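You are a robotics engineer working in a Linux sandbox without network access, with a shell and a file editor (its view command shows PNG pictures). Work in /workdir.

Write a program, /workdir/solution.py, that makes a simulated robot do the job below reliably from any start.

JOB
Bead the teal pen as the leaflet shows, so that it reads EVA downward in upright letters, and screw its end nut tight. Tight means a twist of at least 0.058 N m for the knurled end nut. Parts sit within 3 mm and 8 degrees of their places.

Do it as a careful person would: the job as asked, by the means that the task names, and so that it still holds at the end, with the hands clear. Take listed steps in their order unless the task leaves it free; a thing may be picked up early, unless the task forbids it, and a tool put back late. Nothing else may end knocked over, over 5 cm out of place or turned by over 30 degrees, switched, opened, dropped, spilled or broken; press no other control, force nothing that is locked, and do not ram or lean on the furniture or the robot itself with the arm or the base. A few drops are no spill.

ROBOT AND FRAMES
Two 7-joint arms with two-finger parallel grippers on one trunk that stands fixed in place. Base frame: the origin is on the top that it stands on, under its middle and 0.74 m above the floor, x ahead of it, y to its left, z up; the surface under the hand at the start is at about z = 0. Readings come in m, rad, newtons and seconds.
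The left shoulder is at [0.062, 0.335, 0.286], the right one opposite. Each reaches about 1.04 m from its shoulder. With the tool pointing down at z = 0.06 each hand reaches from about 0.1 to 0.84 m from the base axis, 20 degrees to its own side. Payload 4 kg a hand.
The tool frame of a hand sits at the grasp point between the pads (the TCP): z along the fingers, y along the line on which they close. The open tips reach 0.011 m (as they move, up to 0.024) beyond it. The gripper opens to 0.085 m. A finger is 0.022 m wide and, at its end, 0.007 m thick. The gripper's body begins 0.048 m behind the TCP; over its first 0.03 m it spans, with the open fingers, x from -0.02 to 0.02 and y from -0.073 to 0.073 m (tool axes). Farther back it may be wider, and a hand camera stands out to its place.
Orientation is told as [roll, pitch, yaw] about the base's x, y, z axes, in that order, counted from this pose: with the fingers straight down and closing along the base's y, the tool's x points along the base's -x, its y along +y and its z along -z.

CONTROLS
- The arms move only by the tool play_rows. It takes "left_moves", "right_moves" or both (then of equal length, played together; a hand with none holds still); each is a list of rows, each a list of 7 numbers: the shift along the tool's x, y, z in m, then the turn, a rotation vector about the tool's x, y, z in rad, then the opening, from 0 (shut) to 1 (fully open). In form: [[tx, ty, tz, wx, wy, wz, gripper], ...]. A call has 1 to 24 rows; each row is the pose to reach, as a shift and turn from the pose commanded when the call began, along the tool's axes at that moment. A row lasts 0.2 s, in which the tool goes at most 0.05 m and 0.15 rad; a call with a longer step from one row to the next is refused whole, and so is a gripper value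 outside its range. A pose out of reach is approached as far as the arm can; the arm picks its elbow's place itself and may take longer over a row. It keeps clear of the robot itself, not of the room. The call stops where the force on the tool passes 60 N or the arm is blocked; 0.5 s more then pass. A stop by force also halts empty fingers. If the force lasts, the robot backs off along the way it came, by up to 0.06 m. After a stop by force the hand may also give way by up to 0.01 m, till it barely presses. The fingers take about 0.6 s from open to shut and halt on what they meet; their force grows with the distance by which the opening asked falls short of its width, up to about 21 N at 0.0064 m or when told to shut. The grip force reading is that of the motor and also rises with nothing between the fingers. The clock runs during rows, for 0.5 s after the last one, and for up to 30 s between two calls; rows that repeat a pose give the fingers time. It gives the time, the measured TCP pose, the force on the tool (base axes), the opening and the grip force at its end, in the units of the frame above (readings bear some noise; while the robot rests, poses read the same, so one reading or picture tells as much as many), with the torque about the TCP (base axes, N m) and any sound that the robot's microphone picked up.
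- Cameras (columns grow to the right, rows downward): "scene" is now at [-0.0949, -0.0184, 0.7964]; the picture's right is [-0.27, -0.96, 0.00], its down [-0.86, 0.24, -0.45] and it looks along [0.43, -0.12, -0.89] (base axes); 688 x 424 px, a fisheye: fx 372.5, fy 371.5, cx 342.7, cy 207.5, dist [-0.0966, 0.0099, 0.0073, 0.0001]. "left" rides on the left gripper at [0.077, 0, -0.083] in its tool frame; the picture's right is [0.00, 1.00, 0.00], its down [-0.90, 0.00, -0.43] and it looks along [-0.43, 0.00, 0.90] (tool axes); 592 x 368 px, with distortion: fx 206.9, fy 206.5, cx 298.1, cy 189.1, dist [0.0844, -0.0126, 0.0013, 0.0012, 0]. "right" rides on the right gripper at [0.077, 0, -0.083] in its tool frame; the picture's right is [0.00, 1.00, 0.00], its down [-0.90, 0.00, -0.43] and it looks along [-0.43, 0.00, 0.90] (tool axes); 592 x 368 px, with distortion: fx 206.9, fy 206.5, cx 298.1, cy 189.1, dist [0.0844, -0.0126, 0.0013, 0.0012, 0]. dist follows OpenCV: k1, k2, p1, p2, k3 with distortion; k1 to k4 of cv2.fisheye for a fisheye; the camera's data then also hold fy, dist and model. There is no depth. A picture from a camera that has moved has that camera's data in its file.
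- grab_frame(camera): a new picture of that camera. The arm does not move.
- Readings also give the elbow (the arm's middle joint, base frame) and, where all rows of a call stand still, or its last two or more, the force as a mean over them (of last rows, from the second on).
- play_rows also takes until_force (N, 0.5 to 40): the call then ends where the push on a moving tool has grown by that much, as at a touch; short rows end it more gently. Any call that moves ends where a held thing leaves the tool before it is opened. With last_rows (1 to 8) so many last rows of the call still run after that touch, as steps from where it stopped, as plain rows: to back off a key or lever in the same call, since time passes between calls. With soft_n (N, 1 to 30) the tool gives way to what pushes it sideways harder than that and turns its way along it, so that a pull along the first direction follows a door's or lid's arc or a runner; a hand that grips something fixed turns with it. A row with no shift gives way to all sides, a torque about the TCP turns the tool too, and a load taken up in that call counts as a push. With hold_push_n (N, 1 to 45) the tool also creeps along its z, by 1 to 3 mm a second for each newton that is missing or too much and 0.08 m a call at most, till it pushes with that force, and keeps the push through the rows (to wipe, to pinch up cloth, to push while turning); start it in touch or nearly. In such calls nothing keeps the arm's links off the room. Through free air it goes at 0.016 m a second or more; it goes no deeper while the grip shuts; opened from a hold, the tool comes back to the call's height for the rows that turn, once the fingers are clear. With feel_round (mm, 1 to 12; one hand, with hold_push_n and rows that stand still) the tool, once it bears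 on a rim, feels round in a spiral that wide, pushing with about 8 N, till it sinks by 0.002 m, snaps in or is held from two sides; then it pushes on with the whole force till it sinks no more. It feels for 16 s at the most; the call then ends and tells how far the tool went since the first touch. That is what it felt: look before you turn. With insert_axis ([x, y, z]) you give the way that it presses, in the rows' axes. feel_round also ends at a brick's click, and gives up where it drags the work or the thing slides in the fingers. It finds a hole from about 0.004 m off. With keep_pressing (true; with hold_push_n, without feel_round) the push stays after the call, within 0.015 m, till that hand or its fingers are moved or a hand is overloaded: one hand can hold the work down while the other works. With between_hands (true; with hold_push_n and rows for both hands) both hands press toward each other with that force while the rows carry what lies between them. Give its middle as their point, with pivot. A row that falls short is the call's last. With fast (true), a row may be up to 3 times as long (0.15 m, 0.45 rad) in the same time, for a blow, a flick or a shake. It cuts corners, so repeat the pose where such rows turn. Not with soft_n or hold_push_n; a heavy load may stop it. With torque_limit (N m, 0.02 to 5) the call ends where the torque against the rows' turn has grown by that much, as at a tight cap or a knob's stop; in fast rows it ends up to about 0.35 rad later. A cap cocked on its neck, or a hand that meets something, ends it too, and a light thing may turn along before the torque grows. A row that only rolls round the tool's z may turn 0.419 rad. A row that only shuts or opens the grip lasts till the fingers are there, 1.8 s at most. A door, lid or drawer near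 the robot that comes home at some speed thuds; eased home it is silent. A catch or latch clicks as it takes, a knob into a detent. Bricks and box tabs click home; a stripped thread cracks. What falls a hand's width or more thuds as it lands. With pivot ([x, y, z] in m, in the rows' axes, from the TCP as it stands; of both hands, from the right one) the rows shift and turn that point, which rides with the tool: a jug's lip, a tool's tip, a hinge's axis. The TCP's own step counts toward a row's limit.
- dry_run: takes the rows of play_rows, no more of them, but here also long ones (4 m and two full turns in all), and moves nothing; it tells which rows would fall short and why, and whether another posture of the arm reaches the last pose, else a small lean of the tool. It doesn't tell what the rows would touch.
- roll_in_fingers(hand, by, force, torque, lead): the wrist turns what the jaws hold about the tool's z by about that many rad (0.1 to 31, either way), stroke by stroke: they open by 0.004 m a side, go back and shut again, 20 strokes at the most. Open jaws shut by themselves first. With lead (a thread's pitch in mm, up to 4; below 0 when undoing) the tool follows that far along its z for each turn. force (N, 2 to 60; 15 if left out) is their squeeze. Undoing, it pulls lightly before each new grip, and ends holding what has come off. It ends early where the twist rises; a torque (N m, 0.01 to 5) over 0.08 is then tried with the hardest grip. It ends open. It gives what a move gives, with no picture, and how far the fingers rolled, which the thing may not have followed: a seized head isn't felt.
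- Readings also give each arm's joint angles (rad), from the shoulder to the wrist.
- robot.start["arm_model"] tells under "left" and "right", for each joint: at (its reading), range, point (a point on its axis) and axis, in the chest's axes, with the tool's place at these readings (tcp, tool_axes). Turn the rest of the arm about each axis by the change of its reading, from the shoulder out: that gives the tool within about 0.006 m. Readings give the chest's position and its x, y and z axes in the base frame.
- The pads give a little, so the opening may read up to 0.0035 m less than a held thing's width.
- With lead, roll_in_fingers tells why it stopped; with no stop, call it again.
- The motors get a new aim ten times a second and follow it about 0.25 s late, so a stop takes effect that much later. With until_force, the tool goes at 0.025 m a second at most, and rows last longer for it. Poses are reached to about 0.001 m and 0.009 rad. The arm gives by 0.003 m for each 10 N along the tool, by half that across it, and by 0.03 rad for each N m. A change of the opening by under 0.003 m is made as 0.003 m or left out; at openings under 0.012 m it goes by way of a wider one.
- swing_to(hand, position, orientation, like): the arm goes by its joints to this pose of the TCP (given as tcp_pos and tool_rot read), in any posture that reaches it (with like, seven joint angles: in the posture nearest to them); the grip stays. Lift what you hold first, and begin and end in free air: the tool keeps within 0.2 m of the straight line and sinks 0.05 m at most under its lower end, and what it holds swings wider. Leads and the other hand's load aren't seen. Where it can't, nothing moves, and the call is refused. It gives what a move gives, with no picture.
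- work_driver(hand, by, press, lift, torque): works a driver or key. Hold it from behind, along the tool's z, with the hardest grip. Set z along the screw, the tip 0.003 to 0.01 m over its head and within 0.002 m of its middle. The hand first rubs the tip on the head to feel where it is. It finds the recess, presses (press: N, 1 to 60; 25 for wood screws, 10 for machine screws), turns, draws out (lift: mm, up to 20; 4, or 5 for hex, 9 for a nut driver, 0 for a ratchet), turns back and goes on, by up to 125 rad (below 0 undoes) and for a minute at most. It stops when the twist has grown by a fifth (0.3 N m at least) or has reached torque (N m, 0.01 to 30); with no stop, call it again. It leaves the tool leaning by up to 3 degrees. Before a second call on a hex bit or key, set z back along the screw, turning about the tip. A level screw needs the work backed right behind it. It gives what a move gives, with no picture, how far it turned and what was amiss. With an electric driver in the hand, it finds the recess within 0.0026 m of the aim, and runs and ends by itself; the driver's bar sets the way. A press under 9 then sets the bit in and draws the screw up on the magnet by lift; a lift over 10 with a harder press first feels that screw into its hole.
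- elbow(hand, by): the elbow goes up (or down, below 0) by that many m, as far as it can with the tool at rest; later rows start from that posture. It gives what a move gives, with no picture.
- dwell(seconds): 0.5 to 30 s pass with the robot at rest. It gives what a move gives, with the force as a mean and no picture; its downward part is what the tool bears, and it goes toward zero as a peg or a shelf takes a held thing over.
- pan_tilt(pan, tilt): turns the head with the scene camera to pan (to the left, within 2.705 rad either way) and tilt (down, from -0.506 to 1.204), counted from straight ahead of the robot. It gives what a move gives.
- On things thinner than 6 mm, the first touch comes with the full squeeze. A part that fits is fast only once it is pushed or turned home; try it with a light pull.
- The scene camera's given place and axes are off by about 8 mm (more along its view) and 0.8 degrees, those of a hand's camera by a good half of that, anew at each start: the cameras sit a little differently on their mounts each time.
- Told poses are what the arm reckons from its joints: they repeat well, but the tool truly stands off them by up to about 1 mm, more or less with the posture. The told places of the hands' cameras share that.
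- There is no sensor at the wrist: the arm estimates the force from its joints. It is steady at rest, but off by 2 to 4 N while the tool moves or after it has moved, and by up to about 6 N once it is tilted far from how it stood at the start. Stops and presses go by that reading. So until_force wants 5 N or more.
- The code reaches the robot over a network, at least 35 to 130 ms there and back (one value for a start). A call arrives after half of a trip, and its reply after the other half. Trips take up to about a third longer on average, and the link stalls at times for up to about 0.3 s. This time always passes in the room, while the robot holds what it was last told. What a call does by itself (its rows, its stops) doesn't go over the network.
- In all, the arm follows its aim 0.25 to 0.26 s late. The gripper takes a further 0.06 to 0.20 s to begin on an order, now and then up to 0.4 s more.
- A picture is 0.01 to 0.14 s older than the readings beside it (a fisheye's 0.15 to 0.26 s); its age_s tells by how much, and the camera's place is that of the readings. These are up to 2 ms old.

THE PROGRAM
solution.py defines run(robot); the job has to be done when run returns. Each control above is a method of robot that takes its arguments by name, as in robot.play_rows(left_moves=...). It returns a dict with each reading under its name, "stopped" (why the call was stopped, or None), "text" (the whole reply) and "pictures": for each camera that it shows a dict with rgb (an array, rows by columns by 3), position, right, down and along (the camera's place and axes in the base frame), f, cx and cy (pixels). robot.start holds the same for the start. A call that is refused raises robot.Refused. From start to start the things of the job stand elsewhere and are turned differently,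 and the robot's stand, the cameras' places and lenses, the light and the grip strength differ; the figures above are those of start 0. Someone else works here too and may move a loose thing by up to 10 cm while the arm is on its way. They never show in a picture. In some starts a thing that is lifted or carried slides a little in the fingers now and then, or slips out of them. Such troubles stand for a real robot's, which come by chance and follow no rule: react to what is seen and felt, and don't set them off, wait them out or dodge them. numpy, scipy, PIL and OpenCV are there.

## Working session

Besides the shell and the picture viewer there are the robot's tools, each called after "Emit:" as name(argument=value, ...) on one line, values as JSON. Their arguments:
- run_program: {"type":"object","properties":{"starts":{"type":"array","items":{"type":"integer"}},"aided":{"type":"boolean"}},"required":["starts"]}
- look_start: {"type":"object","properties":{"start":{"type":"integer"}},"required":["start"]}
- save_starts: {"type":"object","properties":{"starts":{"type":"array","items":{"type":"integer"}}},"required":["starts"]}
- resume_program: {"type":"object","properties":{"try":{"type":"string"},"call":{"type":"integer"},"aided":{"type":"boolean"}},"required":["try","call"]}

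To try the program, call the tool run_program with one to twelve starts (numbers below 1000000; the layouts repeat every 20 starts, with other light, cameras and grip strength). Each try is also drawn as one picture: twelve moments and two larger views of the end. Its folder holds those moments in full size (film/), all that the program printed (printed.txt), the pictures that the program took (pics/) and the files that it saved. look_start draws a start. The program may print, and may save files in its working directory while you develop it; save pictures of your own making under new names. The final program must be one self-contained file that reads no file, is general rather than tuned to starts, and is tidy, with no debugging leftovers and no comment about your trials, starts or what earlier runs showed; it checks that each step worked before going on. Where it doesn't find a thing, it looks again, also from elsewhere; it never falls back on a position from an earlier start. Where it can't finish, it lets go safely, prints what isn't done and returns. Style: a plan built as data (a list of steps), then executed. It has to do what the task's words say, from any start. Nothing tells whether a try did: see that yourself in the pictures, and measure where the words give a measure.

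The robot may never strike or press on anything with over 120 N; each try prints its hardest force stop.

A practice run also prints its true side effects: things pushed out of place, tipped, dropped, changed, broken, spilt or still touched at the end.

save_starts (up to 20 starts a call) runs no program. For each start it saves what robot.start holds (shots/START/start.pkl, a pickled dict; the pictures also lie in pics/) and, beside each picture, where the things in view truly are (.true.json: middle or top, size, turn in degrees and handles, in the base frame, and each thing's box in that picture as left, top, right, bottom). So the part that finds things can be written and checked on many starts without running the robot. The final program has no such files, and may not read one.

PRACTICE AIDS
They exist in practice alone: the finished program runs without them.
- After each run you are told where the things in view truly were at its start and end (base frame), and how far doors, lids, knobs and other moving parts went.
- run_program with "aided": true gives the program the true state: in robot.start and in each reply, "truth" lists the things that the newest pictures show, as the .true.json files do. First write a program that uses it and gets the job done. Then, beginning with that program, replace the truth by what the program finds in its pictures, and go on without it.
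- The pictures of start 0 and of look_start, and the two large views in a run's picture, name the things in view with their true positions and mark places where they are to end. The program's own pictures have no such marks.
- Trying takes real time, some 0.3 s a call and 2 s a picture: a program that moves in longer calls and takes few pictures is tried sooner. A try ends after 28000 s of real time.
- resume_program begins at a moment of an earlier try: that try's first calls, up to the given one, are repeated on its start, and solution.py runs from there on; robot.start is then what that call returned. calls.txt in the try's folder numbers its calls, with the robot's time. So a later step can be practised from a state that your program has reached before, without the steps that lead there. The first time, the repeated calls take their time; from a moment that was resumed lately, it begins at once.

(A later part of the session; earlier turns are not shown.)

```bash
cd /workdir; head -c 29000 src/g_job.py
```

```text
# ------------------------------------------------------------------- the job

HOVER_Z = ROD_TOP + 0.002
SWING_Z = 0.36
LEFT_PARK, RIGHT_READY = np.array([0.38, 0.55, SWING_Z]), np.array([0.36, -0.1, SWING_Z])
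LEFT_POSTURE = [-0.2, 1.1, -0.4, 2.0, 1.2, -1.1, 0.3]
RIGHT_POSTURE = [0.3, 0.3, -0.4, 1.5, 0.1, 1.4, 2.3]
LEFT_YAW, LEFT_TILT = QUARTER, np.radians(83)
PARK_YAW, PARK_TILT = 2.2, 1.0
BARREL_Z, BARREL_WIDTH = 0.078, 0.0115
NUT_DEPTH = 0.018
PITCH = 0.0007
TIGHT = 0.058

# Poses of the right hand that show the board: x and y from the pen, height, yaw.
SURVEY_POSES = [(0.02, 0.10, 0.23, 0.0), (0.0, -0.10, 0.23, -1.6), (-0.02, 0.0, 0.23, -3.1), (0.02, -0.10, 0.23, 0.0)]
SEARCH_POSES = [(0.02, 0.0, 0.27, 0.0), (-0.02, 0.0, 0.25, -3.1), (0.0, -0.16, 0.23, -0.4), (0.0, 0.16, 0.23, 0.1),
                (-0.08, 0.0, 0.25, 0.0)]
BLOCK_POSES = [(0.36, -0.02, 0.28), (0.30, -0.15, 0.30), (0.30, 0.12, 0.30), (0.40, 0.0, 0.34)]

# Offsets at which to feel for the rod when the first aim lands on its end.
FEEL_ROUND = [np.zeros(3)] + list(ring(0.0016, 0, 6)[[0, 3, 1, 4, 2, 5]])


class Job:
    def __init__(self, robot):
        self.robot = robot
        self.left, self.right = Arm(robot, 'left'), Arm(robot, 'right')
        self.board = None
        self.loose = list(PARTS)
        self.parts = {}
        self.clutter = []
        self.held = None
        self.rod = None
        self.midline = 0.0
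        self.on_rod = False
        self.at_nut = False
        self.barrel_held = False
        self.tried = set()

    @property
    def pace(self):
        """Length of a row; parts are carried slowly, so that one that slips does not roll far."""
        return 0.018 if self.held else 0.04

    def ready_arms(self):
        """Park the left hand on its side and give the right wrist room to turn."""
        self.left.move(LEFT_PARK)
        self.left.swing(LEFT_PARK, PARK_YAW, PARK_TILT, LEFT_POSTURE)
        self.right.rise(SWING_Z)
        self.right.swing(RIGHT_READY, 0.0, 0.0, RIGHT_POSTURE)

    # -- looking

    def look_from(self, x, y, z, yaw):
        self.right.rise(step=self.pace)
        self.right.move(self.board.to_base([x, y, z]), self.board.yaw + yaw, 0.0, step=self.pace)
        return self.right.look()

    def survey(self):
        """Find the board and the parts, and learn how the right camera sits on its mount."""
        right = self.right
        right.mount = np.zeros(6)
        for place in BLOCK_POSES:
            right.move(place, 0.0, 0.0)
            views = [right.look()]
            block = find_block(views[0])
            if block:
                break
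        else:
            raise Setback('the pen in its block was not found')
        self.board = Board(block.centre, wrap(yaw_of(block.axes), np.pi))
        views += [self.look_from(*pose) for pose in SURVEY_POSES]
        blocks = [fit_upright(view, BLOCK, block.centre, 0.02) for view in views]
        sightings = [('block', view, view.project(fit.centre), fit.centre[2]) for view, fit in zip(views, blocks)]
        calibrate(sightings)
        self.place_board(blocks, sightings)
        found, _ = identify(views, self.board, self.loose, {})
        for name, group in found.items():
            fits = [(seen.view, seen.fits[PARTS[name].shape.name]) for seen in group]
            sightings += [(name, view, view.project(fit.centre), fit.centre[2]) for view, fit in fits]
        right.mount, scatter = calibrate(sightings)
        log('mount', right.mount * 1000, 'scatter', scatter * 1000, [(n[:2], len(g)) for n, g in found.items()])  #D
        if scatter > 0.0006:
            raise Setback('the pictures of the board do not agree')
        self.place_board(blocks, sightings)
        self.take_stock(views)

    def place_board(self, blocks, sightings):
        centres = [view.on_plane(pixel, z * UP) for mark, view, pixel, z in sightings if mark == 'block']
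        self.board = Board(np.median(centres, 0), np.median([wrap(yaw_of(fit.axes), np.pi) for fit in blocks]))
        self.rod = at_height(self.board.centre, ROD_TOP)

    def follow_board(self, view):
        """Keep up with the board if it was moved."""
        fit = fit_upright(view, BLOCK, self.board.centre, 0.006)
        log('block', fit.score, (fit.centre - self.board.centre)[:2] * 1000)  #D
        if fit.score < 1.45:
            fit = find_block(view)
        if fit and apart(fit.centre, self.board.centre) > 0.004:
            self.board.place(fit.centre, wrap(yaw_of(fit.axes), np.pi))
            self.rod = at_height(fit.centre, ROD_TOP)

    def take_stock(self, views):
        """Note where the loose parts lie; gives the names of those that the views show."""
        found, places = identify(views, self.board, self.loose, self.parts)
        for name, group in found.items():
            self.parts[name] = max((seen.fits[PARTS[name].shape.name] for seen in group), key=lambda fit: fit.score)
        self.clutter = places
        log('stock', ' '.join(f'{n[:2]}{min(s.costs[n] for s in g):.0f}' for n, g in found.items()), len(places))  #D
        return found.keys()

    def others(self, name):
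        """Places of all that lies on the felt besides this part."""
        places = [self.parts[other].centre for other in self.loose if other != name and other in self.parts]
        known = places + [self.parts[name].centre]
        return places + [place for place in self.clutter if all(apart(place, other) > 0.01 for other in known)]

    def locate(self, name):
        for pose in SEARCH_POSES:
            view = self.look_from(*pose)
            self.follow_board(view)
            if name in self.take_stock([view]):
                return self.parts[name]
        raise Setback(f'the {name} was not found')

    def look_closely(self, name):
        """Fit the part again from where the hand is, and read which way up it lies."""
        part, before = PARTS[name], self.parts[name]
        view = self.right.look()
        hidden = hidden_pixels(view, self.board)
        fit = fit_resting(view, part, before, hidden)
        misfit = colour_misfit(part, *colour_of(view, part.shape, fit, hidden))
        log('close', fit.score, 'misfit', misfit, 'moved', (fit.centre - before.centre)[:2] * 1000, np.degrees([yaw_of(fit.axes), lean_of(fit.axes)]))  #D
        if fit.score < 1.6 or misfit > 14 or apart(fit.centre, before.centre) > 0.0055:
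            raise Setback(f'the {name} is no longer where it was seen')
        self.parts[name] = fit
        return view, fit

    # -- picking up and setting down

    def go_over(self, options):
        """Go to just above the best of these rated poses that is in reach."""
        right = self.right
        right.rise(step=self.pace)
        for _, place, grasp in options[:80]:
            if right.reaches(np.array(place), grasp.yaw, grasp.tilt):
                break
        else:
            raise Setback('there is no room for the hand')
        if not self.held:
            right.opening = grasp.opening
        top, close, place = right.way_down(np.array(place), grasp.yaw, grasp.tilt)
        right.move(top, grasp.yaw, grasp.tilt, step=self.pace)
        right.move(close, step=0.03)
        return place, grasp

    def get_round(self, name):
        """Bring the open fingers round a part; None if a close look shows that it needs another grasp."""
        right, shape, fit = self.right, PARTS[name].shape, self.parts[name]
        room = Room(self.board, self.others(name))
        _, grasp = self.go_over(rate_grasps(right, room, shape, fit))
        log('grasp', name, np.array(grasp), fit.centre)  #D
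        for _ in range(3):
            _, closer = self.look_closely(name)
            turned = turned_by(shape, fit, closer)
            if turned is None:
                return None
            grasp = grasp._replace(yaw=grasp.yaw + turned)
            fit, place = closer, grasp_place(closer.centre, grasp)
            if room.clearance(place, grasp) < 0.0005:
                return None
            right.move(place + 0.02 * UP, grasp.yaw, grasp.tilt, step=0.01)
            if right.touch(place):
                raise Setback(f'the fingers met something on the way to the {name}')
            view, closer = self.look_closely(name)
            if turned_by(shape, fit, closer) is None:
                return None
            offset = (closer.centre - view.tool_place) @ view.tool_axes
            error = offset - (fit.centre - place) @ hand_axes(grasp.yaw, grasp.tilt)
            log('at', error * 1000)  #D
            if np.abs(error).max() < 0.002:
                return Held(name, offset * [1, 0, 1], closer.axes[:, 2] @ view.tool_axes, grasp)
            right.move(place + 0.025 * UP)
        return None

    def pick(self, name):
        right, shape = self.right, PARTS[name].shape
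        self.locate(name)
        for _ in range(6):
            held = self.get_round(name)
            if held:
                break
        else:
            raise Setback(f'the fingers did not get round the {name}')
        right.grip(0.0)
        log('shut', right.width, right.read('force'))  #D
        if not shape.width - 0.004 < right.width < shape.width + 0.007:
            right.grip(held.grasp.opening)
            raise Setback(f'the fingers missed the {name}')
        square = held.grasp.square and abs(right.width - shape.width) < 0.0013
        self.held = held._replace(grasp=held.grasp._replace(square=square))
        right.rise(step=self.pace)

    def set_down(self):
        """Put the held part on a free spot of the felt."""
        right, held = self.right, self.held
        place, grasp = self.go_over(rate_releases(right, Room(self.board, self.others(held.name)), held))
        log('set down', place, np.array(grasp))  #D
        right.move(place + 0.012 * UP, step=0.01)
        right.touch(place - 0.001 * UP, step=0.002)
        self.let_go()
        spot = place + hand_axes(grasp.yaw, grasp.tilt) @ held.offset
        self.parts[held.name] = self.parts[held.name]._replace(centre=spot)
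        right.rise()

    def let_go(self):
        self.right.grip(self.held.grasp.opening)
        self.held, self.on_rod = None, False

    def fetch(self, name):
        """Take a part upright and squarely; one that has fallen or lies in a tight spot is put right first."""
        for _ in range(8):
            self.pick(name)
            if self.held.grasp.square:
                return
            self.set_down()
        raise Setback(f'the {name} could not be taken squarely')

    def held_offset(self, view):
        """Where the held part's middle is in the tool frame; it may have slid a little along the fingers."""
        name, offset = self.held[:2]
        shape = PARTS[name].shape
        if self.right.width < shape.width - 0.003:
            raise Setback(f'the {name} slipped out of the fingers')
        fit = fit_shape(view, shape._replace(holed=4 * shape.holed), view.tool_place + view.tool_axes @ offset, 0.004,
                        [view.tool_axes @ FINGERS_DOWN], normal=view.tool_axes[:, 0], free_turn=False)
        seen = (fit.centre - view.tool_place) @ view.tool_axes
        log('held', fit.score, (seen - offset) * 1000, self.right.width)  #D
        if fit.score < 1.6 + 5 * shape.holed or abs(seen[2] - offset[2]) > 0.0035:
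            raise Setback(f'the {name} slid in the fingers')
        if shape.holed:
            self.midline = np.clip(seen[1], -0.001, 0.001)
        return np.array([offset[0], self.midline, seen[2]])

    # -- threading

    def measure_rod(self, side=0.06):
        """Find the rod's tip from both sides; the pen sits loosely and leans anew after each touch."""
        board = self.board
        views = [self.look_from(0, y, CARRY_Z, 0) for y in (-side, side)]
        if not self.barrel_held:
            self.follow_board(views[1])
        bare = ROD_TOP - board.stack_top
        if bare > 0.01:
            tip, score = find_rod(views, board, self.rod, min(0.02, bare - 0.015))
        else:
            fits = [fit_upright(view, BEAD, self.rod, 0.005, board.stack_top - BEAD.half) for view in views]
            tip, score = at_height(np.mean([fit.centre for fit in fits], 0), ROD_TOP), min(fit.score for fit in fits)
        log('rod', score, (tip - board.centre)[:2] * 1000)  #D
        if score < 1.4:
            raise Setback('the rod was not found')
        self.rod = tip
        self.slack = self.right.place - views[1].tool_place + views[1].tool_axes @ (self.held.offset - self.held_offset(views[1]))

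    def hover(self, target, yaw):
        """Bring the held part's hole over a point. Small moves stick, so each aim starts from higher up."""
        right, half = self.right, PARTS[self.held.name].shape.half
        goal = at_height(target, HOVER_Z + half)
        place = goal - hand_axes(yaw) @ self.held.offset + self.slack
        for gain in (1.0, 0.7, 0.6, 0.6):
            right.move(place + 0.012 * UP, yaw, 0.0, share=0)
            right.move(place, step=0.004, share=0)
            view = right.look()
            error = view.tool_place + view.tool_axes @ self.held_offset(view) - goal
            log('hover', error * 1000)  #D
            if np.hypot(*error[:2]) < 0.0005:
                break
            place = place - gain * error
        return right.place[2] - error[2] - HOVER_Z

    def onto_rod(self, yaw, depth):
        """Lower the held part until the rod is `depth` into it; gives the TCP's height over its foot."""
        right = self.right
        for side in (0.06, 0.045):
            self.measure_rod(side)
            for offset in FEEL_ROUND:
                height = self.hover(self.rod + offset, yaw)
                right.touch(right.aim - 0.012 * UP, step=0.002)
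                sunk = ROD_TOP - (right.place[2] - height)
                log('sunk', sunk * 1000, bool(right.reply['stopped']), right.read('force'))  #D
                if sunk > depth:
                    self.on_rod = True
                    return height
                right.move(right.aim + 0.012 * UP)
        raise Setback(f'the {self.held.name} did not go onto the rod')

    def on_pen(self, name, foot):
        """The middle of this part if it sits on the pen at about the height `foot`, else None."""
        part, z = PARTS[name], foot + PARTS[name].shape.half
        views = [self.look_from(0, y, CARRY_Z, 0) for y in (0.06, -0.06)]
        fits = [fit_upright(view, part.shape, self.rod, 0.006, z) for view in views]
        misfit = min(colour_misfit(part, *colour_of(view, part.shape, fit, np.zeros(view.rgb.shape[:2], bool)))
                     for view, fit in zip(views, fits))
        centre = triangulate([(view.place, fit.centre) for view, fit in zip(views, fits)])
        log('on pen', name[:2], [fit.score for fit in fits], (centre - at_height(self.rod, z)) * 1000, misfit, [np.degrees(wrap(yaw_of(fit.axes), QUARTER)) for fit in fits])  #D
        there = min(fit.score for fit in fits) > 1.5 and misfit < 20 and apart(centre, self.board.centre) < 0.008
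        return centre if there and abs(centre[2] - z) < 0.005 else None

    def seated(self, name):
        return self.on_pen(name, self.board.stack_top) is not None

    def thread(self, name):
        right, board, shape = self.right, self.board, PARTS[name].shape
        if name not in self.tried or not self.seated(name):
            self.tried.add(name)
            self.fetch(name)
            height = self.onto_rod(board.yaw, 0.007)
            right.touch(at_height(right.aim, max(board.stack_top + height - 0.002, ROD_TOP - 0.046)), step=0.005)
            log('seat', (right.place[2] - height - board.stack_top) * 1000, bool(right.reply['stopped']), right.read('force'))  #D
            self.let_go()
            if not self.seated(name):
                raise Setback(f'the {name} is not on the pen')
        board.stack_top += 2 * shape.half
        self.loose.remove(name)

    # -- the left hand

    def left_round_pen(self, z):
        """Bring the open left fingers round the pen from the side."""
        left, board = self.left, self.board
        left.opening = 0.04
        if left.aim[2] > 0.25:
            self.right.move(board.to_base([0, -0.06, CARRY_Z]), board.yaw, 0.0, step=self.pace)
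            left.swing(board.to_base([0, 0.25, 0.26]), board.yaw + LEFT_YAW, LEFT_TILT, LEFT_POSTURE)
            left.move(board.to_base([0, 0.06, z + 0.007]), step=0.025)
        log('left', left.read('joint angles'), left.read('elbow'))  #D
        if left.touch(board.to_base([0, 0.002, z])):
            raise Setback('the left hand met something on the way to the pen')

    def hold_barrel(self):
        """Take the barrel, so that the pen cannot spin."""
        if not self.barrel_held:
            self.left_round_pen(BARREL_Z)
            self.left.grip(0.0, soft_n=3)
            log('left', self.left.place - self.board.centre, self.left.read('force'), self.left.read('wrist_torque'), self.left.width)  #D
            self.left.look()  #D
            if abs(self.left.width - BARREL_WIDTH) > 0.003:
                raise Setback('the left hand missed the barrel')
            self.barrel_held = True

    def withdraw_left(self):
        left = self.left
        if left.aim[2] < 0.25:
            left.grip(0.04)
            self.barrel_held = False
            left.move(self.board.to_base([0, 0.06, left.aim[2] + 0.007]), step=0.015)
            left.move(self.board.to_base([0, 0.25, 0.26]), step=0.025)
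        if apart(left.aim, LEFT_PARK) > 0.02:
            left.move(LEFT_PARK, PARK_YAW, PARK_TILT)

    def square_letters(self):
        """Pinch the cubes two at a time, which turns their faces into line."""
        left = self.left
        for z in COLLAR_TOP + 2 * CUBE.half * np.array([1, 2]):
            left.grip(0.04)
            self.barrel_held = False
            self.left_round_pen(z)
            left.grip(0.0, soft_n=3)
            log('square', left.width, left.place - self.board.centre, left.read('force'))  #D
            left.look()  #D
            if abs(left.width - CUBE.width) > 0.001:
                raise Setback('the cubes did not turn into line')
        self.withdraw_left()

    # -- the nut

    def roll(self, angle, step, **guards):
        """Turn the right hand about its own axis, clockwise as seen from above."""
        turns = np.linspace(0, angle, int(np.ceil(abs(angle) / step)) + 1)[1:]
        return self.right.play([np.array([0, 0, 0, 0, 0, a]) for a in turns], -angle, **guards)

    def round_nut(self):
        """Bring the open right fingers round the nut on the rod; False if it is not there."""
        right, board = self.right, self.board
        if self.at_nut:
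            return True
        if self.on_pen('end nut', board.stack_top + 0.002) is None:
            return False
        self.hold_barrel()
        centre = self.on_pen('end nut', board.stack_top + 0.002)
        if centre is None:
            return False
        place = centre + NUT_DEPTH * UP
        right.opening = NUT.width + 0.018
        right.move(at_height(place, CARRY_Z), board.yaw, 0.0)
        if right.touch(place):
            raise Setback('the fingers met something on the way to the nut')
        self.at_nut = True
        return True

    def start_nut(self):
        """Set the nut on the rod and turn it in until a light pull does not lift it off."""
        right = self.right
        if 'end nut' in self.tried and self.round_nut():
            right.grip(0.0)
        else:
            self.tried.add('end nut')
            self.fetch('end nut')
            self.hold_barrel()
            self.onto_rod(self.board.yaw, 0.0012)
            self.at_nut = True
        for _ in range(2):
            stopped = self.roll(2.4, 0.2, hold_push_n=5)
            log('turn', right.place, right.read('force'), right.read('joint angles')[6], stopped)  #D
        start = right.place
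        right.travel(start + 0.006 * UP, step=0.001, share=0, until_force=10)
        rose = right.place[2] - start[2]
        log('pull', rose * 1000, right.read('force'), bool(right.reply['stopped']))  #D
        right.touch(start, step=0.001)
        if rose > 0.003 or right.width < NUT.width - 0.003:
            raise Setback('the nut did not catch the thread')
        right.grip(NUT.width + 0.018)
        self.held, self.on_rod = None, False
        self.roll(-2.4, 0.4)
        log('free', right.place - start)  #D

    def screw(self, angle, force, torque):
        """Roll the nut in the fingers; True if its twist reached this torque."""
        right = self.right
        if not self.round_nut():
            raise Setback('the nut is not on the pen')
        right.reply = self.robot.roll_in_fingers(hand='right', by=angle, force=force, torque=torque, lead=PITCH * 1000)
        right.follow(0.0, 1)
        log('roll', right.place, right.reply['stopped'], right.reply.get('fingers rolled'), right.read('joint angles')[6])  #D
        self.left.look()  #D
        return 'rose to the torque asked' in (right.reply['stopped'] or '')

    def run_nut_down(self):
        if not any(self.screw(12, 15, 0.8 * TIGHT) for _ in range(5)):
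            raise Setback('the nut does not come home')

    def tighten_nut(self):
        if not any(self.screw(0.8, 30, 1.38 * TIGHT) for _ in range(2)):
            raise Setback('the nut does not come tight')
        self.leave_nut()

    def leave_nut(self):
        if self.at_nut:
            self.right.grip(NUT.width + 0.018)
            self.held, self.on_rod, self.at_nut = None, False, False
        self.right.rise()

    def inspect(self):
        centre = self.on_pen('end nut', self.board.stack_top)
        if centre is None or centre[2] > self.board.stack_top + NUT.half + 0.002:
            raise Setback('the nut does not sit on the focal bead')

    def clear_hands(self):
        """Let go safely: a part that is on the rod stays there, any other is put on the felt."""
        if self.held and (self.on_rod or self.right.width < 0.006):
            self.let_go()
        self.leave_nut()
        self.withdraw_left()
        if self.held:
            self.set_down()

    def stand_back(self):
        self.clear_hands()
        self.right.move(RIGHT_READY, 0.0, 0.0)


PLAN = [
    ('get the arms ready', Job.ready_arms, ()),
    ('find the pen and the parts', Job.survey, ()),
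    ('thread the A', Job.thread, ('yellow A cube',)),
    ('thread the V', Job.thread, ('pink V cube',)),
    ('thread the E', Job.thread, ('white E cube',)),
    ('thread the focal bead', Job.thread, ('purple bead',)),
    ('start the end nut', Job.start_nut, ()),
    ('run the nut down', Job.run_nut_down, ()),
    ('tighten the nut', Job.tighten_nut, ()),
    ('line up the letters', Job.square_letters, ()),
    ('inspect the pen', Job.inspect, ()),
    ('take the hands clear', Job.stand_back, ()),
]
TRIES = 8


def run(robot):
    job = Job(robot)
    for index, (what, step, arguments) in enumerate(PLAN):
        for _ in range(TRIES):
            try:
                step(job, *arguments)
                break
            except (Setback, robot.Refused) as setback:
                print(f'{what}: {setback}')
                try:
                    job.clear_hands()
                except (Setback, robot.Refused) as setback:
                    print(f'clearing the hands: {setback}')
        else:
            print('Not done:', ', '.join(entry[0] for entry in PLAN[index:]))
            return
    print('Done.')
```

```bash
cd /workdir; tail -c +29001 src/g_job.py; cat src/z_dev.py; cat build.py dev/exp.py dev/rec.py
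```

```text
# ---- development wrapper
import pickle, traceback, time
_LOG = open('log.txt', 'w'); _REC = []; _STATE = {'n': 0, 't': 0, 'pic': -1}
def _fmt(a):
    if isinstance(a, (float, np.floating)): return f'{a:.4g}'
    if isinstance(a, (np.ndarray, list)) and len(a) and isinstance(a[0], (float, np.floating)): return '[' + ' '.join(f'{x:.4g}' if abs(x) < 1 and abs(a[0]) < 1 and max(map(abs, a)) < 0.7 else f'{x:.2f}' for x in np.round(a, 4)) + ']'
    return str(a)
def log(*a):
    print(f"c{_STATE['n']} p{_STATE['pic']} t{_STATE['t']:.0f}", *map(_fmt, a), file=_LOG, flush=True)
class _Robot:
    def __init__(s, robot): s._r = robot; s.start = robot.start; s.Refused = robot.Refused
    def __getattr__(s, k):
        f = getattr(s._r, k)
        def call(**kw):
            _STATE['n'] += 1
            if _STATE['n'] > 1500: raise RuntimeError('budget')
            r = f(**kw)
            _STATE['t'] = r.get('time', _STATE['t'])
            if k == 'grab_frame': _STATE['pic'] += 1
            _REC.append((k, kw, r))
            if k not in ('grab_frame', 'dry_run'):
                extra = [x for x in r['text'].split('\n') if not x.startswith(('left_', 'right_', 'chest', 'head', 'time', 'left joints', 'right joints', 'stopped: the push'))]
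                extra = [x[:110] for x in extra if 'changed by as much' not in x]
                if extra: log('   !', extra)
            return r
        return call
_run = run
def print(*a, _p=print, **k):
    _p(*a, **k)
    if 'file' not in k: log('>>>', *a)
def run(robot):
    t0 = time.time()
    try: _run(_Robot(robot))
    except Exception: print(traceback.format_exc()[-600:])
    finally:
        log('real', time.time() - t0)
        pickle.dump((robot.start, _REC), open('rec.pkl', 'wb'))
import sys, glob, re
final = 'final' in sys.argv
text = ''.join(open(f).read() for f in sorted(glob.glob('src/*.py')) if not (final and 'z_dev' in f))
if final: text = ''.join(l for l in text.splitlines(True) if not l.rstrip().endswith('#D'))
open('solution.py', 'w').write(text)
compile(text, 'solution.py', 'exec'); print(len(text.splitlines()), 'lines')
import sys,glob
# usage: python3 dev/exp.py snippet.py  -> solution.py = src (without run) + snippet + dev wrapper
text=''.join(open(f).read() for f in sorted(glob.glob('/workdir/src/[a-y]*.py')))
text+='\n\n'+open(sys.argv[1]).read()+open('/workdir/src/z_dev.py').read()
open('/workdir/solution.py','w').write(text); compile(text,'s','exec')
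import sys,pickle,glob,time; sys.path.insert(0,'/workdir/dev')
for f in sorted(glob.glob('/workdir/src/[a-g]*.py')): exec(open(f).read())
from sheet import sheet
np.set_printoptions(suppress=True,linewidth=200,precision=2)
def log(*a): pass
def load(run):
    """pictures as (View, last reading, truth dict, call no)"""
    start,rec=pickle.load(open(f'/workdir/runs/{run}/rec.pkl','rb'))
    import re
    m=re.findall(r'mount \[([^\]]*)\]',open(f'/workdir/runs/{run}/log.txt').read())
    mount=np.array(list(map(float,m[-1].split())))/1e3 if m else np.zeros(6)
    last=start; out=[]
    for i,(k,kw,r) in enumerate(rec):
        if k=='grab_frame':
            c=kw['camera']; T={t['name'].split()[0]:t for t in r.get('truth') or []}
            out.append((View(r['pictures'][c],last[c+'_grip_width'],mount if c=='right' else np.zeros(6)),last,T,i+1))
        elif 'time' in r: last=r
    return out,rec
def crop(v,p,r=24,z=6,hulls=()):
    uv=np.round(v.project(np.array(p,float)))
    im=cv2.resize(cv2.getRectSubPix(v.rgb,(2*r+1,)*2,tuple(uv)),None,fx=z,fy=z,interpolation=cv2.INTER_CUBIC).clip(0,255).astype(np.uint8)
    for h,c in zip(hulls,[(0,255,255),(255,0,0),(0,255,0),(0,0,255)]*3):
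        q=(v.project(h)-uv+r+0.5)*z-0.5
        cv2.polylines(im,[cv2.convexHull(np.round(q).astype(np.int32))],True,c,1)
    return im
```

```bash
cd /workdir; python3 build.py
```

```text
1392 lines
```

Emit:
run_program(starts=[64,68,72,75,78], aided=true)

```text
start 64: the program ran to its end; ended at 449 s after 189 calls; force stops 0; side effects: none; picture: runs/020_start64/film.png
truly, at the start (base frame, m): yellow letter cube middle [0.434, -0.161, 0.02], turned 138.0 degrees; pink letter cube middle [0.457, -0.082, 0.02], turned -81.0 degrees; white letter cube middle [0.368, -0.103, 0.02], turned -148.0 degrees; purple focal bead middle [0.267, 0.188, 0.021], turned -121.0 degrees; knurled end nut middle [0.263, 0.064, 0.02], turned 73.0 degrees; blue letter cube middle [0.415, -0.23, 0.02], turned -104.0 degrees; green letter cube middle [0.405, 0.11, 0.02], turned -82.0 degrees; teal pen middle [0.365, -0.02, 0.094], turned -90.0 degrees; leaflet middle [0.623, -0.02, 0.133], turned -90.0 degrees; grey project board middle [0.365, -0.02, 0.027], turned -90.0 degrees
truly, at the end (base frame, m): yellow letter cube middle [0.366, -0.022, 0.108], turned -179.0 degrees; pink letter cube middle [0.366, -0.022, 0.124], turned 1.0 degrees; white letter cube middle [0.366, -0.022, 0.14], turned 1.0 degrees; purple focal bead middle [0.365, -0.023, 0.157], turned -91.0 degrees; knurled end nut middle [0.365, -0.024, 0.173], turned 100.0 degrees; teal pen middle [0.365, -0.021, 0.094], turned -88.0 degrees; grey project board middle [0.365, -0.02, 0.027], turned -90.0 degrees; blue letter cube middle [0.415, -0.23, 0.02], turned -104.0 degrees; leaflet middle [0.623, -0.02, 0.133], turned -90.0 degrees; green letter cube middle [0.405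, 0.11, 0.02], turned -82.0 degrees
Done.

start 68: the program ran to its end; ended at 640 s after 441 calls; force stops 0; side effects: pen focal is still touched; picture: runs/020_start68/film.png
truly, at the start (base frame, m): yellow letter cube middle [0.309, 0.195, 0.02], turned 66.0 degrees; pink letter cube middle [0.292, 0.125, 0.02], turned 46.0 degrees; white letter cube middle [0.383, 0.051, 0.02], turned 57.0 degrees; purple focal bead middle [0.22, 0.186, 0.021], turned -30.0 degrees; knurled end nut middle [0.174, 0.213, 0.02], turned -39.0 degrees; teal pen middle [0.315, 0.03, 0.094], turned -90.0 degrees; leaflet middle [0.58, 0.017, 0.133], turned -91.0 degrees; grey project board middle [0.315, 0.03, 0.027], turned -90.0 degrees; green letter cube middle [0.355, 0.16, 0.02], turned -82.0 degrees; blue letter cube middle [0.365, -0.18, 0.02], turned -104.0 degrees; second window handle middle [0.729, 0.506, 0.637], turned to 0.0 degrees (shut 0.0, open 90.0)
truly, at the end (base frame, m): yellow letter cube middle [0.316, 0.028, 0.108], turned 91.0 degrees; pink letter cube middle [0.317, 0.028, 0.124], turned 90.0 degrees; white letter cube middle [0.317, 0.028, 0.14], turned 90.0 degrees; purple focal bead middle [0.374, -0.091, 0.05], turned -21.0 degrees; knurled end nut middle [0.174, 0.213, 0.02], turned -39.0 degrees; teal pen middle [0.316, 0.029, 0.094], turned -90.0 degrees; grey project board middle [0.315, 0.03, 0.027], turned -90.0 degrees; leaflet middle [0.58, 0.017, 0.133], turned -91.0 degrees; green letter cube middle [0.355, 0.16, 0.02], turned -82.0 degrees; second window handle middle [0.729, 0.506, 0.637], turned to 0.0 degrees (shut 0.0, open 90.0)
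truly, parts that move: second window handle turns from 0 (shut) to 90 (open) degrees: 0 at the start, 0 to 0 on the way, 0 at the end
thread the V: the pink V cube slid in the fingers
clearing the hands: the right arm was stopped: the held thing left the tool
thread the V: the fingers met something on the way to the pink V cube
thread the E: the right arm was stopped: the held thing left the tool
thread the focal bead: the right arm was stopped: the held thing left the tool
thread the focal bead: the fingers did not get round the purple bead
thread the focal bead: the fingers did not get round the purple bead
thread the focal bead: the right arm was stopped: the arm was blocked (upper arm on something outside)
clearing the hands: the right arm was stopped: the arm was blocked (upper arm on something outside)
thread the focal bead: the purple bead is no longer where it was seen
clearing the hands: the right arm was stopped: the arm was blocked (upper arm on something outside)
thread the focal bead: the purple bead is no longer where it was seen
clearing the hands: the right arm was stopped: the arm was blocked (upper arm on something outside)
thread the focal bead: the purple bead is no longer where it was seen
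clearing the hands: the right arm was stopped: the arm was blocked (upper arm on something outside)
thread the focal bead: the purple bead is no longer where it was seen
clearing the hands: the right arm was stopped: the arm was blocked (upper arm on something outside)
Not done: thread the focal bead, start the end nut, run the nut down, tighten the nut, line up the letters, inspect the pen, take the hands clear

start 72: the program ran to its end; ended at 561 s after 292 calls; force stops 0; side effects: none; picture: runs/020_start72/film.png
truly, at the start (base frame, m): yellow letter cube middle [0.429, 0.058, 0.02], turned 84.0 degrees; pink letter cube middle [0.396, 0.128, 0.02], turned 68.0 degrees; white letter cube middle [0.364, 0.086, 0.02], turned -13.0 degrees; purple focal bead middle [0.266, 0.107, 0.021], turned 84.0 degrees; knurled end nut middle [0.293, -0.253, 0.02], turned 86.0 degrees; teal pen middle [0.365, 0.03, 0.094], turned -90.0 degrees; green letter cube middle [0.405, 0.16, 0.02], turned -82.0 degrees; leaflet middle [0.629, 0.049, 0.133], turned -92.0 degrees; blue letter cube middle [0.415, -0.18, 0.02], turned -104.0 degrees; grey project board middle [0.365, 0.03, 0.027], turned -90.0 degrees
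truly, at the end (base frame, m): yellow letter cube middle [0.364, 0.028, 0.108], turned 91.0 degrees; pink letter cube middle [0.364, 0.028, 0.124], turned -179.0 degrees; white letter cube middle [0.364, 0.028, 0.14], turned 1.0 degrees; purple focal bead middle [0.364, 0.027, 0.157], turned 114.0 degrees; knurled end nut middle [0.364, 0.027, 0.173], turned 108.0 degrees; teal pen middle [0.365, 0.029, 0.094], turned -90.0 degrees; blue letter cube middle [0.415, -0.18, 0.02], turned -104.0 degrees; grey project board middle [0.365, 0.03, 0.027], turned -90.0 degrees; leaflet middle [0.629, 0.049, 0.133], turned -92.0 degrees; green letter cube middle [0.405, 0.16, 0.02], turned -82.0 degrees
thread the A: the right arm was stopped: the held thing left the tool
thread the V: the right arm was stopped: the held thing left the tool
thread the E: the right arm was stopped: the held thing left the tool
Done.

start 75: the program ran to its end; ended at 1546 s after 1271 calls; force stops 0; side effects: none; picture: runs/020_start75/film.png
truly, at the start (base frame, m): yellow letter cube middle [0.358, 0.137, 0.02], turned 150.0 degrees; pink letter cube middle [0.343, -0.001, 0.02], turned -128.0 degrees; white letter cube middle [0.438, 0.155, 0.02], turned 48.0 degrees; purple focal bead middle [0.295, 0.218, 0.021], turned -79.0 degrees; knurled end nut middle [0.288, -0.145, 0.02], turned -140.0 degrees; teal pen middle [0.365, 0.08, 0.094], turned -90.0 degrees; blue letter cube middle [0.415, -0.13, 0.02], turned -104.0 degrees; leaflet middle [0.627, 0.077, 0.133], turned -89.0 degrees; green letter cube middle [0.405, 0.21, 0.02], turned -82.0 degrees; grey project board middle [0.365, 0.08, 0.027], turned -90.0 degrees
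truly, at the end (base frame, m): yellow letter cube middle [0.366, 0.079, 0.108], turned -180.0 degrees; pink letter cube middle [0.366, 0.079, 0.124], turned -91.0 degrees; white letter cube middle [0.365, -0.04, 0.02], turned -180.0 degrees; purple focal bead middle [0.295, 0.218, 0.021], turned -79.0 degrees; knurled end nut middle [0.288, -0.145, 0.02], turned -140.0 degrees; teal pen middle [0.366, 0.079, 0.094], turned -90.0 degrees; blue letter cube middle [0.415, -0.13, 0.02], turned -104.0 degrees; grey project board middle [0.365, 0.08, 0.027], turned -90.0 degrees; leaflet middle [0.627, 0.077, 0.133], turned -89.0 degrees; green letter cube middle [0.405, 0.21, 0.02], turned -82.0 degrees
thread the E: the right arm was stopped: the held thing left the tool
thread the E: the right arm was stopped: the held thing left the tool
thread the E: the white E cube could not be taken squarely
thread the E: the white E cube could not be taken squarely
thread the E: the white E cube could not be taken squarely
thread the E: the right arm was stopped: the held thing left the tool
thread the E: the white E cube could not be taken squarely
thread the E: the white E cube could not be taken squarely
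Not done: thread the E, thread the focal bead, start the end nut, run the nut down, tighten the nut, line up the letters, inspect the pen, take the hands clear

start 78: the program ran to its end; ended at 581 s after 303 calls; force stops 0; side effects: none; picture: runs/020_start78/film.png
truly, at the start (base frame, m): yellow letter cube middle [0.359, -0.229, 0.02], turned 160.0 degrees; pink letter cube middle [0.374, 0.064, 0.02], turned 121.0 degrees; white letter cube middle [0.397, -0.237, 0.02], turned 71.0 degrees; purple focal bead middle [0.232, -0.251, 0.021], turned -74.0 degrees; knurled end nut middle [0.255, -0.072, 0.02], turned 161.0 degrees; leaflet middle [0.627, -0.081, 0.133], turned -90.0 degrees; green letter cube middle [0.405, 0.01, 0.02], turned -82.0 degrees; teal pen middle [0.365, -0.12, 0.094], turned -90.0 degrees; blue letter cube middle [0.415, -0.33, 0.02], turned -104.0 degrees; grey project board middle [0.365, -0.12, 0.027], turned -90.0 degrees
truly, at the end (base frame, m): yellow letter cube middle [0.365, -0.121, 0.108], turned 179.0 degrees; pink letter cube middle [0.365, -0.122, 0.124], turned -91.0 degrees; white letter cube middle [0.365, -0.122, 0.14], turned 89.0 degrees; purple focal bead middle [0.366, -0.123, 0.157], turned -12.0 degrees; knurled end nut middle [0.366, -0.123, 0.173], turned -132.0 degrees; teal pen middle [0.366, -0.121, 0.094], turned -90.0 degrees; grey project board middle [0.365, -0.12, 0.027], turned -90.0 degrees; green letter cube middle [0.405, 0.01, 0.02], turned -82.0 degrees; leaflet middle [0.627, -0.081, 0.133], turned -90.0 degrees; blue letter cube middle [0.415, -0.33, 0.02], turned -104.0 degrees
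thread the V: the pink V cube is no longer where it was seen
thread the V: the right arm was stopped: the held thing left the tool
thread the E: the right arm was stopped: the held thing left the tool
start the end nut: the right arm was stopped: the held thing left the tool
Done.
```

```bash
cd /workdir; ls runs | tail -6; cut -c1-190 runs/020_start68/log.txt | tail -n +1 | grep -v "hover\|held \|letter " | head -150
```

```text
019_start61
020_start64
020_start68
020_start72
020_start75
020_start78
c15 p4 t33 mount [1.39 -7.49 -7.51 -1.75 -4.77 -0.08] scatter 0.1724 [('ye', 4), ('pi', 4), ('wh', 5), ('gr', 4), ('bl', 5), ('pu', 4), ('en', 2)]
c15 p4 t33 stock ye1 pi0 wh0 gr0 bl0 pu0 en0 7
c17 p5 t39 block 1.983 [0.04 0.2685]
c17 p5 t39 stock ye1 pi0 wh1 gr0 bl0 pu0 en1 7
c20 p5 t44 grasp yellow A cube [-0.42 0.00 0.00 0.03 1.00 0.00] [0.3075 0.1944 0.02]
c21 p6 t44 close 2.774 misfit 0.9845 moved [0.0817 0.1673] [66.33 0.00]
c24 p7 t47 close 2.793 misfit 0.1868 moved [-0.0243 0.3371] [66.04 0.00]
c24 p7 t47 at [-0.17 1.80 -0.42]
c25 p7 t49 shut 0.016 [-0.1 0.1 0.4]
c30 p9 t57 block 1.939 [0.105 0.1507]
c30 p9 t57 rod 2.217 [-0.4 0.4]
c34 p10 t62 sunk 9.693 False [0.60 -0.10 1.90]
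c35 p10 t65 seat 0.1069 False [1.90 -1.30 0.40]
c41 p12 t71 on pen ye [2.56 2.57] [-1.03 -1.15 0.77] 1.294 [3.82 0.11]
c43 p13 t72 block 2.022 [0.3899 0.215]
c43 p13 t72 stock pi0 wh1 gr0 bl0 pu0 en0 6
c46 p13 t76 grasp pink V cube [-0.79 0.00 0.00 0.03 1.00 0.00] [0.2905 0.1242 0.02]
c47 p14 t76 close 2.591 misfit 0.302 moved [0.26 0.88] [45.93 0.00]
c50 p15 t80 close 2.506 misfit 7.43 moved [0.0285 0.1762] [45.77 0.00]
c50 p15 t80 at [-0.36 1.02 -0.40]
c51 p15 t82 shut 0.016 [0.40 -2.20 0.50]
c56 p17 t89 block 1.872 [-0.2493 -0.1534]
c56 p17 t89 rod 2.212 [-1.20 -0.80]
c56 p17 t89 >>> thread the V: the pink V cube slid in the fingers
c62 p19 t93 on pen pi [2.29 2.23] [0.49 0.11 -17.06] 25 [-2.43 5.23]
c64 p20 t95 block 2.017 [0.3284 0.1989]
c64 p20 t95 stock pi1 wh1 gr0 bl0 pu0 en0 6
c67 p20 t101 grasp pink V cube [-1.59 -0.20 0.00 0.03 0.00 0.00] [0.3119 0.0902 0.02]
c68 p21 t101 close 2.536 misfit 0.2797 moved [0.95 1.16] [0.5983 0]
c70 p21 t103 >>> thread the V: the fingers met something on the way to the pink V cube
c76 p23 t111 on pen pi [2.34 2.19] [0.29 -0.42 -17.54] 25 [-2.83 -2.75]
c78 p24 t112 block 2.03 [0.3078 -0.0353]
c78 p24 t112 stock pi0 wh1 gr0 bl0 pu0 en1 6
c81 p24 t118 grasp pink V cube [-1.56 -0.20 0.00 0.03 0.00 0.00] [0.3124 0.0897 0.02]
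c82 p25 t118 close 2.524 misfit 0.4455 moved [0.35 1.52] [1.74 0.00]
c85 p26 t121 close 2.462 misfit 7.059 moved [0.3063 -0.1403] [1.03 0.00]
c85 p26 t121 at [0.45 0.98 -0.59]
c86 p26 t123 shut 0.016 [0.80 -1.80 -1.90]
c90 p26 t129 set down [0.2826 0.1522 0.0393] [-1.57 -0.20 0.00 0.03 0.00 0.00]
c96 p27 t140 block 2.01 [0.2812 -0.302]
c96 p27 t140 stock pi3 wh1 gr0 bl0 pu0 en0 6
c99 p27 t145 grasp pink V cube [-0.04 0.00 0.00 0.03 1.00 0.00] [0.2818 0.1467 0.02]
c100 p28 t145 close 2.578 misfit 0.2389 moved [-0.22 1.03] [-0.5089 0]
c103 p29 t148 close 2.457 misfit 0.3034 moved [-0.1388 -0.009] [0.73 0.00]
c103 p29 t148 at [-0.69 0.97 -0.16]
c104 p29 t150 shut 0.016 [1.40 -0.40 -0.70]
c109 p31 t158 block 1.869 [0.1773 -0.0293]
c109 p31 t158 rod 2.239 [-0.2 -0.2]
c119 p34 t168 sunk 9.719 False [0.70 -1.90 -0.50]
c120 p34 t171 seat -0.3185 False [0.00 -1.90 4.10]
c126 p36 t178 on pen pi [2.44 2.22] [1.23 -1.08 0.90] 0.007746 [2.35 -0.23]
c128 p37 t180 block 1.849 [-0.2499 0.3553]
c128 p37 t180 stock wh1 gr0 bl0 pu0 en0 5
c129 p37 t180 dry -3.644 0 right hand would fall short: row 7, 8, 9, 10, 11 (row 7: joint 6, 7 at its end (1 is at the shoulder); short by 0.003 m and 1.309 rad; another posture
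c130 p37 t180 dry -3.644 0 right hand would fall short: row 7, 8, 9, 10, 11 (row 7: joint 6, 7 at its end (1 is at the shoulder); short by 0.003 m and 1.309 rad; another posture
c133 p37 t185 grasp white E cube [-0.502 0.2 0 0.034 0 0] [0.382 0.0509 0.02]
c134 p38 t185 close 2.699 misfit 1.026 moved [0.6759 -0.1819] [57.98 0.00]
c137 p39 t188 close 2.705 misfit 0.1531 moved [-0.3776 0.4821] [58.16 0.00]
c137 p39 t188 at [0.75 1.29 0.08]
c138 p39 t190 shut 0.016 [-0.90 -1.10 -0.40]
c142 p39 t197 set down [0.2867 0.1464 0.0397] [-0.5212 0.2 0 0.034 0 0]
c148 p40 t206 block 1.848 [0.0708 -0.4021]
c148 p40 t206 stock wh2 gr0 bl0 pu0 en0 5
c151 p40 t211 grasp white E cube [-0.53 0.00 0.00 0.03 1.00 0.00] [0.2813 0.1473 0.02]
c152 p41 t211 close 2.417 misfit 0.4939 moved [-0.03 1.19] [60.30 0.00]
c155 p42 t214 close 2.645 misfit 0.8588 moved [0.5343 0.0506] [59.44 0.00]
c155 p42 t214 at [-0.29 1.66 -0.09]
c156 p42 t216 shut 0.016 [-0.4 -0.3 0.1]
c163 p44 t225 on pen wh [2.12 2.18] [1.58 -1.71 -17.93] 20.94 [-6.49 1.41]
c165 p45 t226 block 1.884 [0.2883 0.2397]
c165 p45 t226 stock wh2 gr0 bl0 pu0 en0 5
c168 p45 t231 grasp white E cube [-0.58 0.00 0.00 0.03 1.00 0.00] [0.2804 0.15 0.02]
c169 p46 t231 close 2.553 misfit 0.6282 moved [0.44 0.86] [56.80 0.00]
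c172 p47 t234 close 2.478 misfit 1.771 moved [-0.1901 0.0296] [57.78 0.00]
c172 p47 t234 at [0.45 0.39 -0.71]
c173 p47 t236 shut 0.016 [-0.10 -1.20 -1.70]
c178 p49 t245 block 1.857 [0.0082 -0.4131]
c178 p49 t245 rod 2.257 [0.80 -1.40]
c188 p52 t255 sunk 10.05 False [1.10 -1.20 -0.20]
c189 p52 t257 seat -0.2492 False [-1.60 -1.50 4.40]
c195 p54 t264 on pen wh [2.42 2.32] [0.53 -0.14 0.78] 0.1805 [0.87 1.77]
c197 p55 t266 block 1.886 [-0.3144 -0.192]
c197 p55 t266 stock gr0 bl0 pu0 en0 4
c200 p55 t271 grasp purple bead [-0.52 0.00 0.00 0.04 1.00 0.00] [0.2187 0.1849 0.021]
c201 p56 t271 hole 1.088 upright 1.088
c201 p56 t271 close 2.413 misfit 0.02766 moved [-0.24 1.00] [-0 0]
c204 p57 t274 hole 1.181 upright 1.181
c204 p57 t274 close 2.522 misfit 0.7649 moved [0.3383 0.2118] [-0 0]
c204 p57 t274 at [-0.47 1.23 -0.39]
c205 p57 t276 shut 0.0199 [0.6 0 0.4]
c212 p59 t287 on pen pu [2.06 2.03] [0.85 -0.64 -19.50] 30.35 [0 0]
c214 p60 t288 block 1.854 [-0.2536 0.3291]
c214 p60 t288 stock gr0 bl0 pu1 en0 4
c217 p60 t292 grasp purple bead [-0.52 0.00 0.00 0.04 1.00 0.00] [0.2262 0.0096 0.021]
c218 p61 t292 hole 0.05651 upright 0
c218 p61 t292 hole 0.05595 upright 0
c218 p61 t292 close 2.198 misfit 1.674 moved [-0.88 0.67] [-150.32 90.00]
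c222 p61 t298 grasp purple bead [-0.5236 0 0 0.038 0 0] [0.2253 0.0103 0.022]
c223 p62 t298 hole 0.0433 upright 0
c223 p62 t298 hole 0.04332 upright 0
c223 p62 t298 close 2.187 misfit 1.193 moved [0.0834 0.4067] [-149.80 90.00]
c226 p63 t300 hole 0.1372 upright 0
c226 p63 t300 hole 0.2471 upright 0
c226 p63 t300 close 2.311 misfit 6.303 moved [-0.5842 0.5268] [-150.03 90.00]
c226 p63 t300 at [-0.10 0.71 -0.42]
c227 p63 t303 shut 0.0199 [-0.10 -1.60 1.30]
c231 p63 t311 set down [0.2848 -0.0912 0.0375] [-2.62 0.00 0.00 0.04 0.00 0.00]
c237 p64 t323 block 1.855 [0.1654 0.0285]
c237 p64 t323 stock gr0 bl0 pu1 en0 4
c240 p64 t328 grasp purple bead [-0.52 0.00 0.00 0.04 1.00 0.00] [0.2833 -0.0938 0.021]
c241 p65 t328 hole 0.2012 upright 0.01595
c241 p65 t328 hole 0.202 upright 0.01861
c241 p65 t328 close 2.172 misfit 0.2695 moved [-1.39 1.77] [-149.90 90.00]
c245 p65 t336 grasp purple bead [-2.62 -0.52 0.00 0.04 0.00 1.57] [0.282 -0.092 0.022]
c246 p66 t336 hole 0.05782 upright 0
c246 p66 t336 hole 0.1198 upright 0
c246 p66 t336 close 1.921 misfit 0.8062 moved [1.96 -0.45] [90.10 90.00]
c250 p66 t345 grasp purple bead [-0.5236 0 0 0.038 0 0] [0.2839 -0.0924 0.022]
c251 p67 t345 hole 0.2088 upright 0.06662
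c251 p67 t345 hole 0.2047 upright 0.06728
c251 p67 t345 close 2.166 misfit 0.2323 moved [-2.20 0.56] [-151.09 90.00]
c255 p67 t353 grasp purple bead [-2.64 -0.52 0.00 0.04 0.00 1.57] [0.2817 -0.0919 0.022]
c256 p68 t353 hole 0.02926 upright 0
c256 p68 t353 hole 0.02661 upright 0
c256 p68 t353 close 1.93 misfit 0.3565 moved [2.73 -0.40] [89.06 90.00]
c260 p68 t361 grasp purple bead [-0.5236 0 0 0.038 0 0] [0.2844 -0.0923 0.022]
c261 p69 t361 hole 0.1633 upright 0.03083
c261 p69 t361 hole 0.1652 upright 0.03059
c261 p69 t361 close 2.174 misfit 0.07525 moved [-2.46 0.34] [-150.94 90.00]
c265 p69 t369 grasp purple bead [-2.63 -0.52 0.00 0.04 0.00 1.57] [0.282 -0.0919 0.022]
c266 p70 t369 hole 0.005369 upright 0
c266 p70 t369 hole 0.02211 upright 0
c266 p70 t369 close 1.895 misfit 0.7986 moved [3.46 -0.21] [89.45 90.00]
c266 p70 t369 >>> thread the focal bead: the fingers did not get round the purple bead
c271 p72 t377 on pen pu [2.11 2.03] [1.36 -0.63 -19.26] 31 [0 0]
c273 p73 t378 block 1.861 [-0.3869 -0.1851]
c273 p73 t378 stock gr0 bl0 pu1 en0 4
c276 p73 t384 grasp purple bead [-0.52 0.00 0.00 0.04 1.00 0.00] [0.2831 -0.094 0.021]
c277 p74 t384 hole 0.4134 upright 0.005172
c277 p74 t384 hole 0.4119 upright 0.005855
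c277 p74 t384 close 2.143 misfit 0.2048 moved [-1.04 1.99] [98.18 76.00]
c281 p74 t388 grasp purple bead [-0.5236 0 0 0.038 0 0] [0.282 -0.092 0.022]
c282 p75 t388 hole 0.3365 upright 0.02512
c282 p75 t388 hole 0.3381 upright 0.02744
c282 p75 t388 close 2.128 misfit 0.2922 moved [0.1087 0.1889] [100.47 72.00]
c285 p76 t391 hole 0.1173 upright 0.1173
c285 p76 t391 hole 0.112 upright 0.112
c285 p76 t391 close 2.29 misfit 0.1164 moved [-0.179 0.3779] [-148.59 90.00]
c289 p76 t399 grasp purple bead [-2.59 -0.52 0.00 0.04 0.00 1.57] [0.282 -0.0914 0.022]
c290 p77 t399 hole 0.01363 upright 0
```

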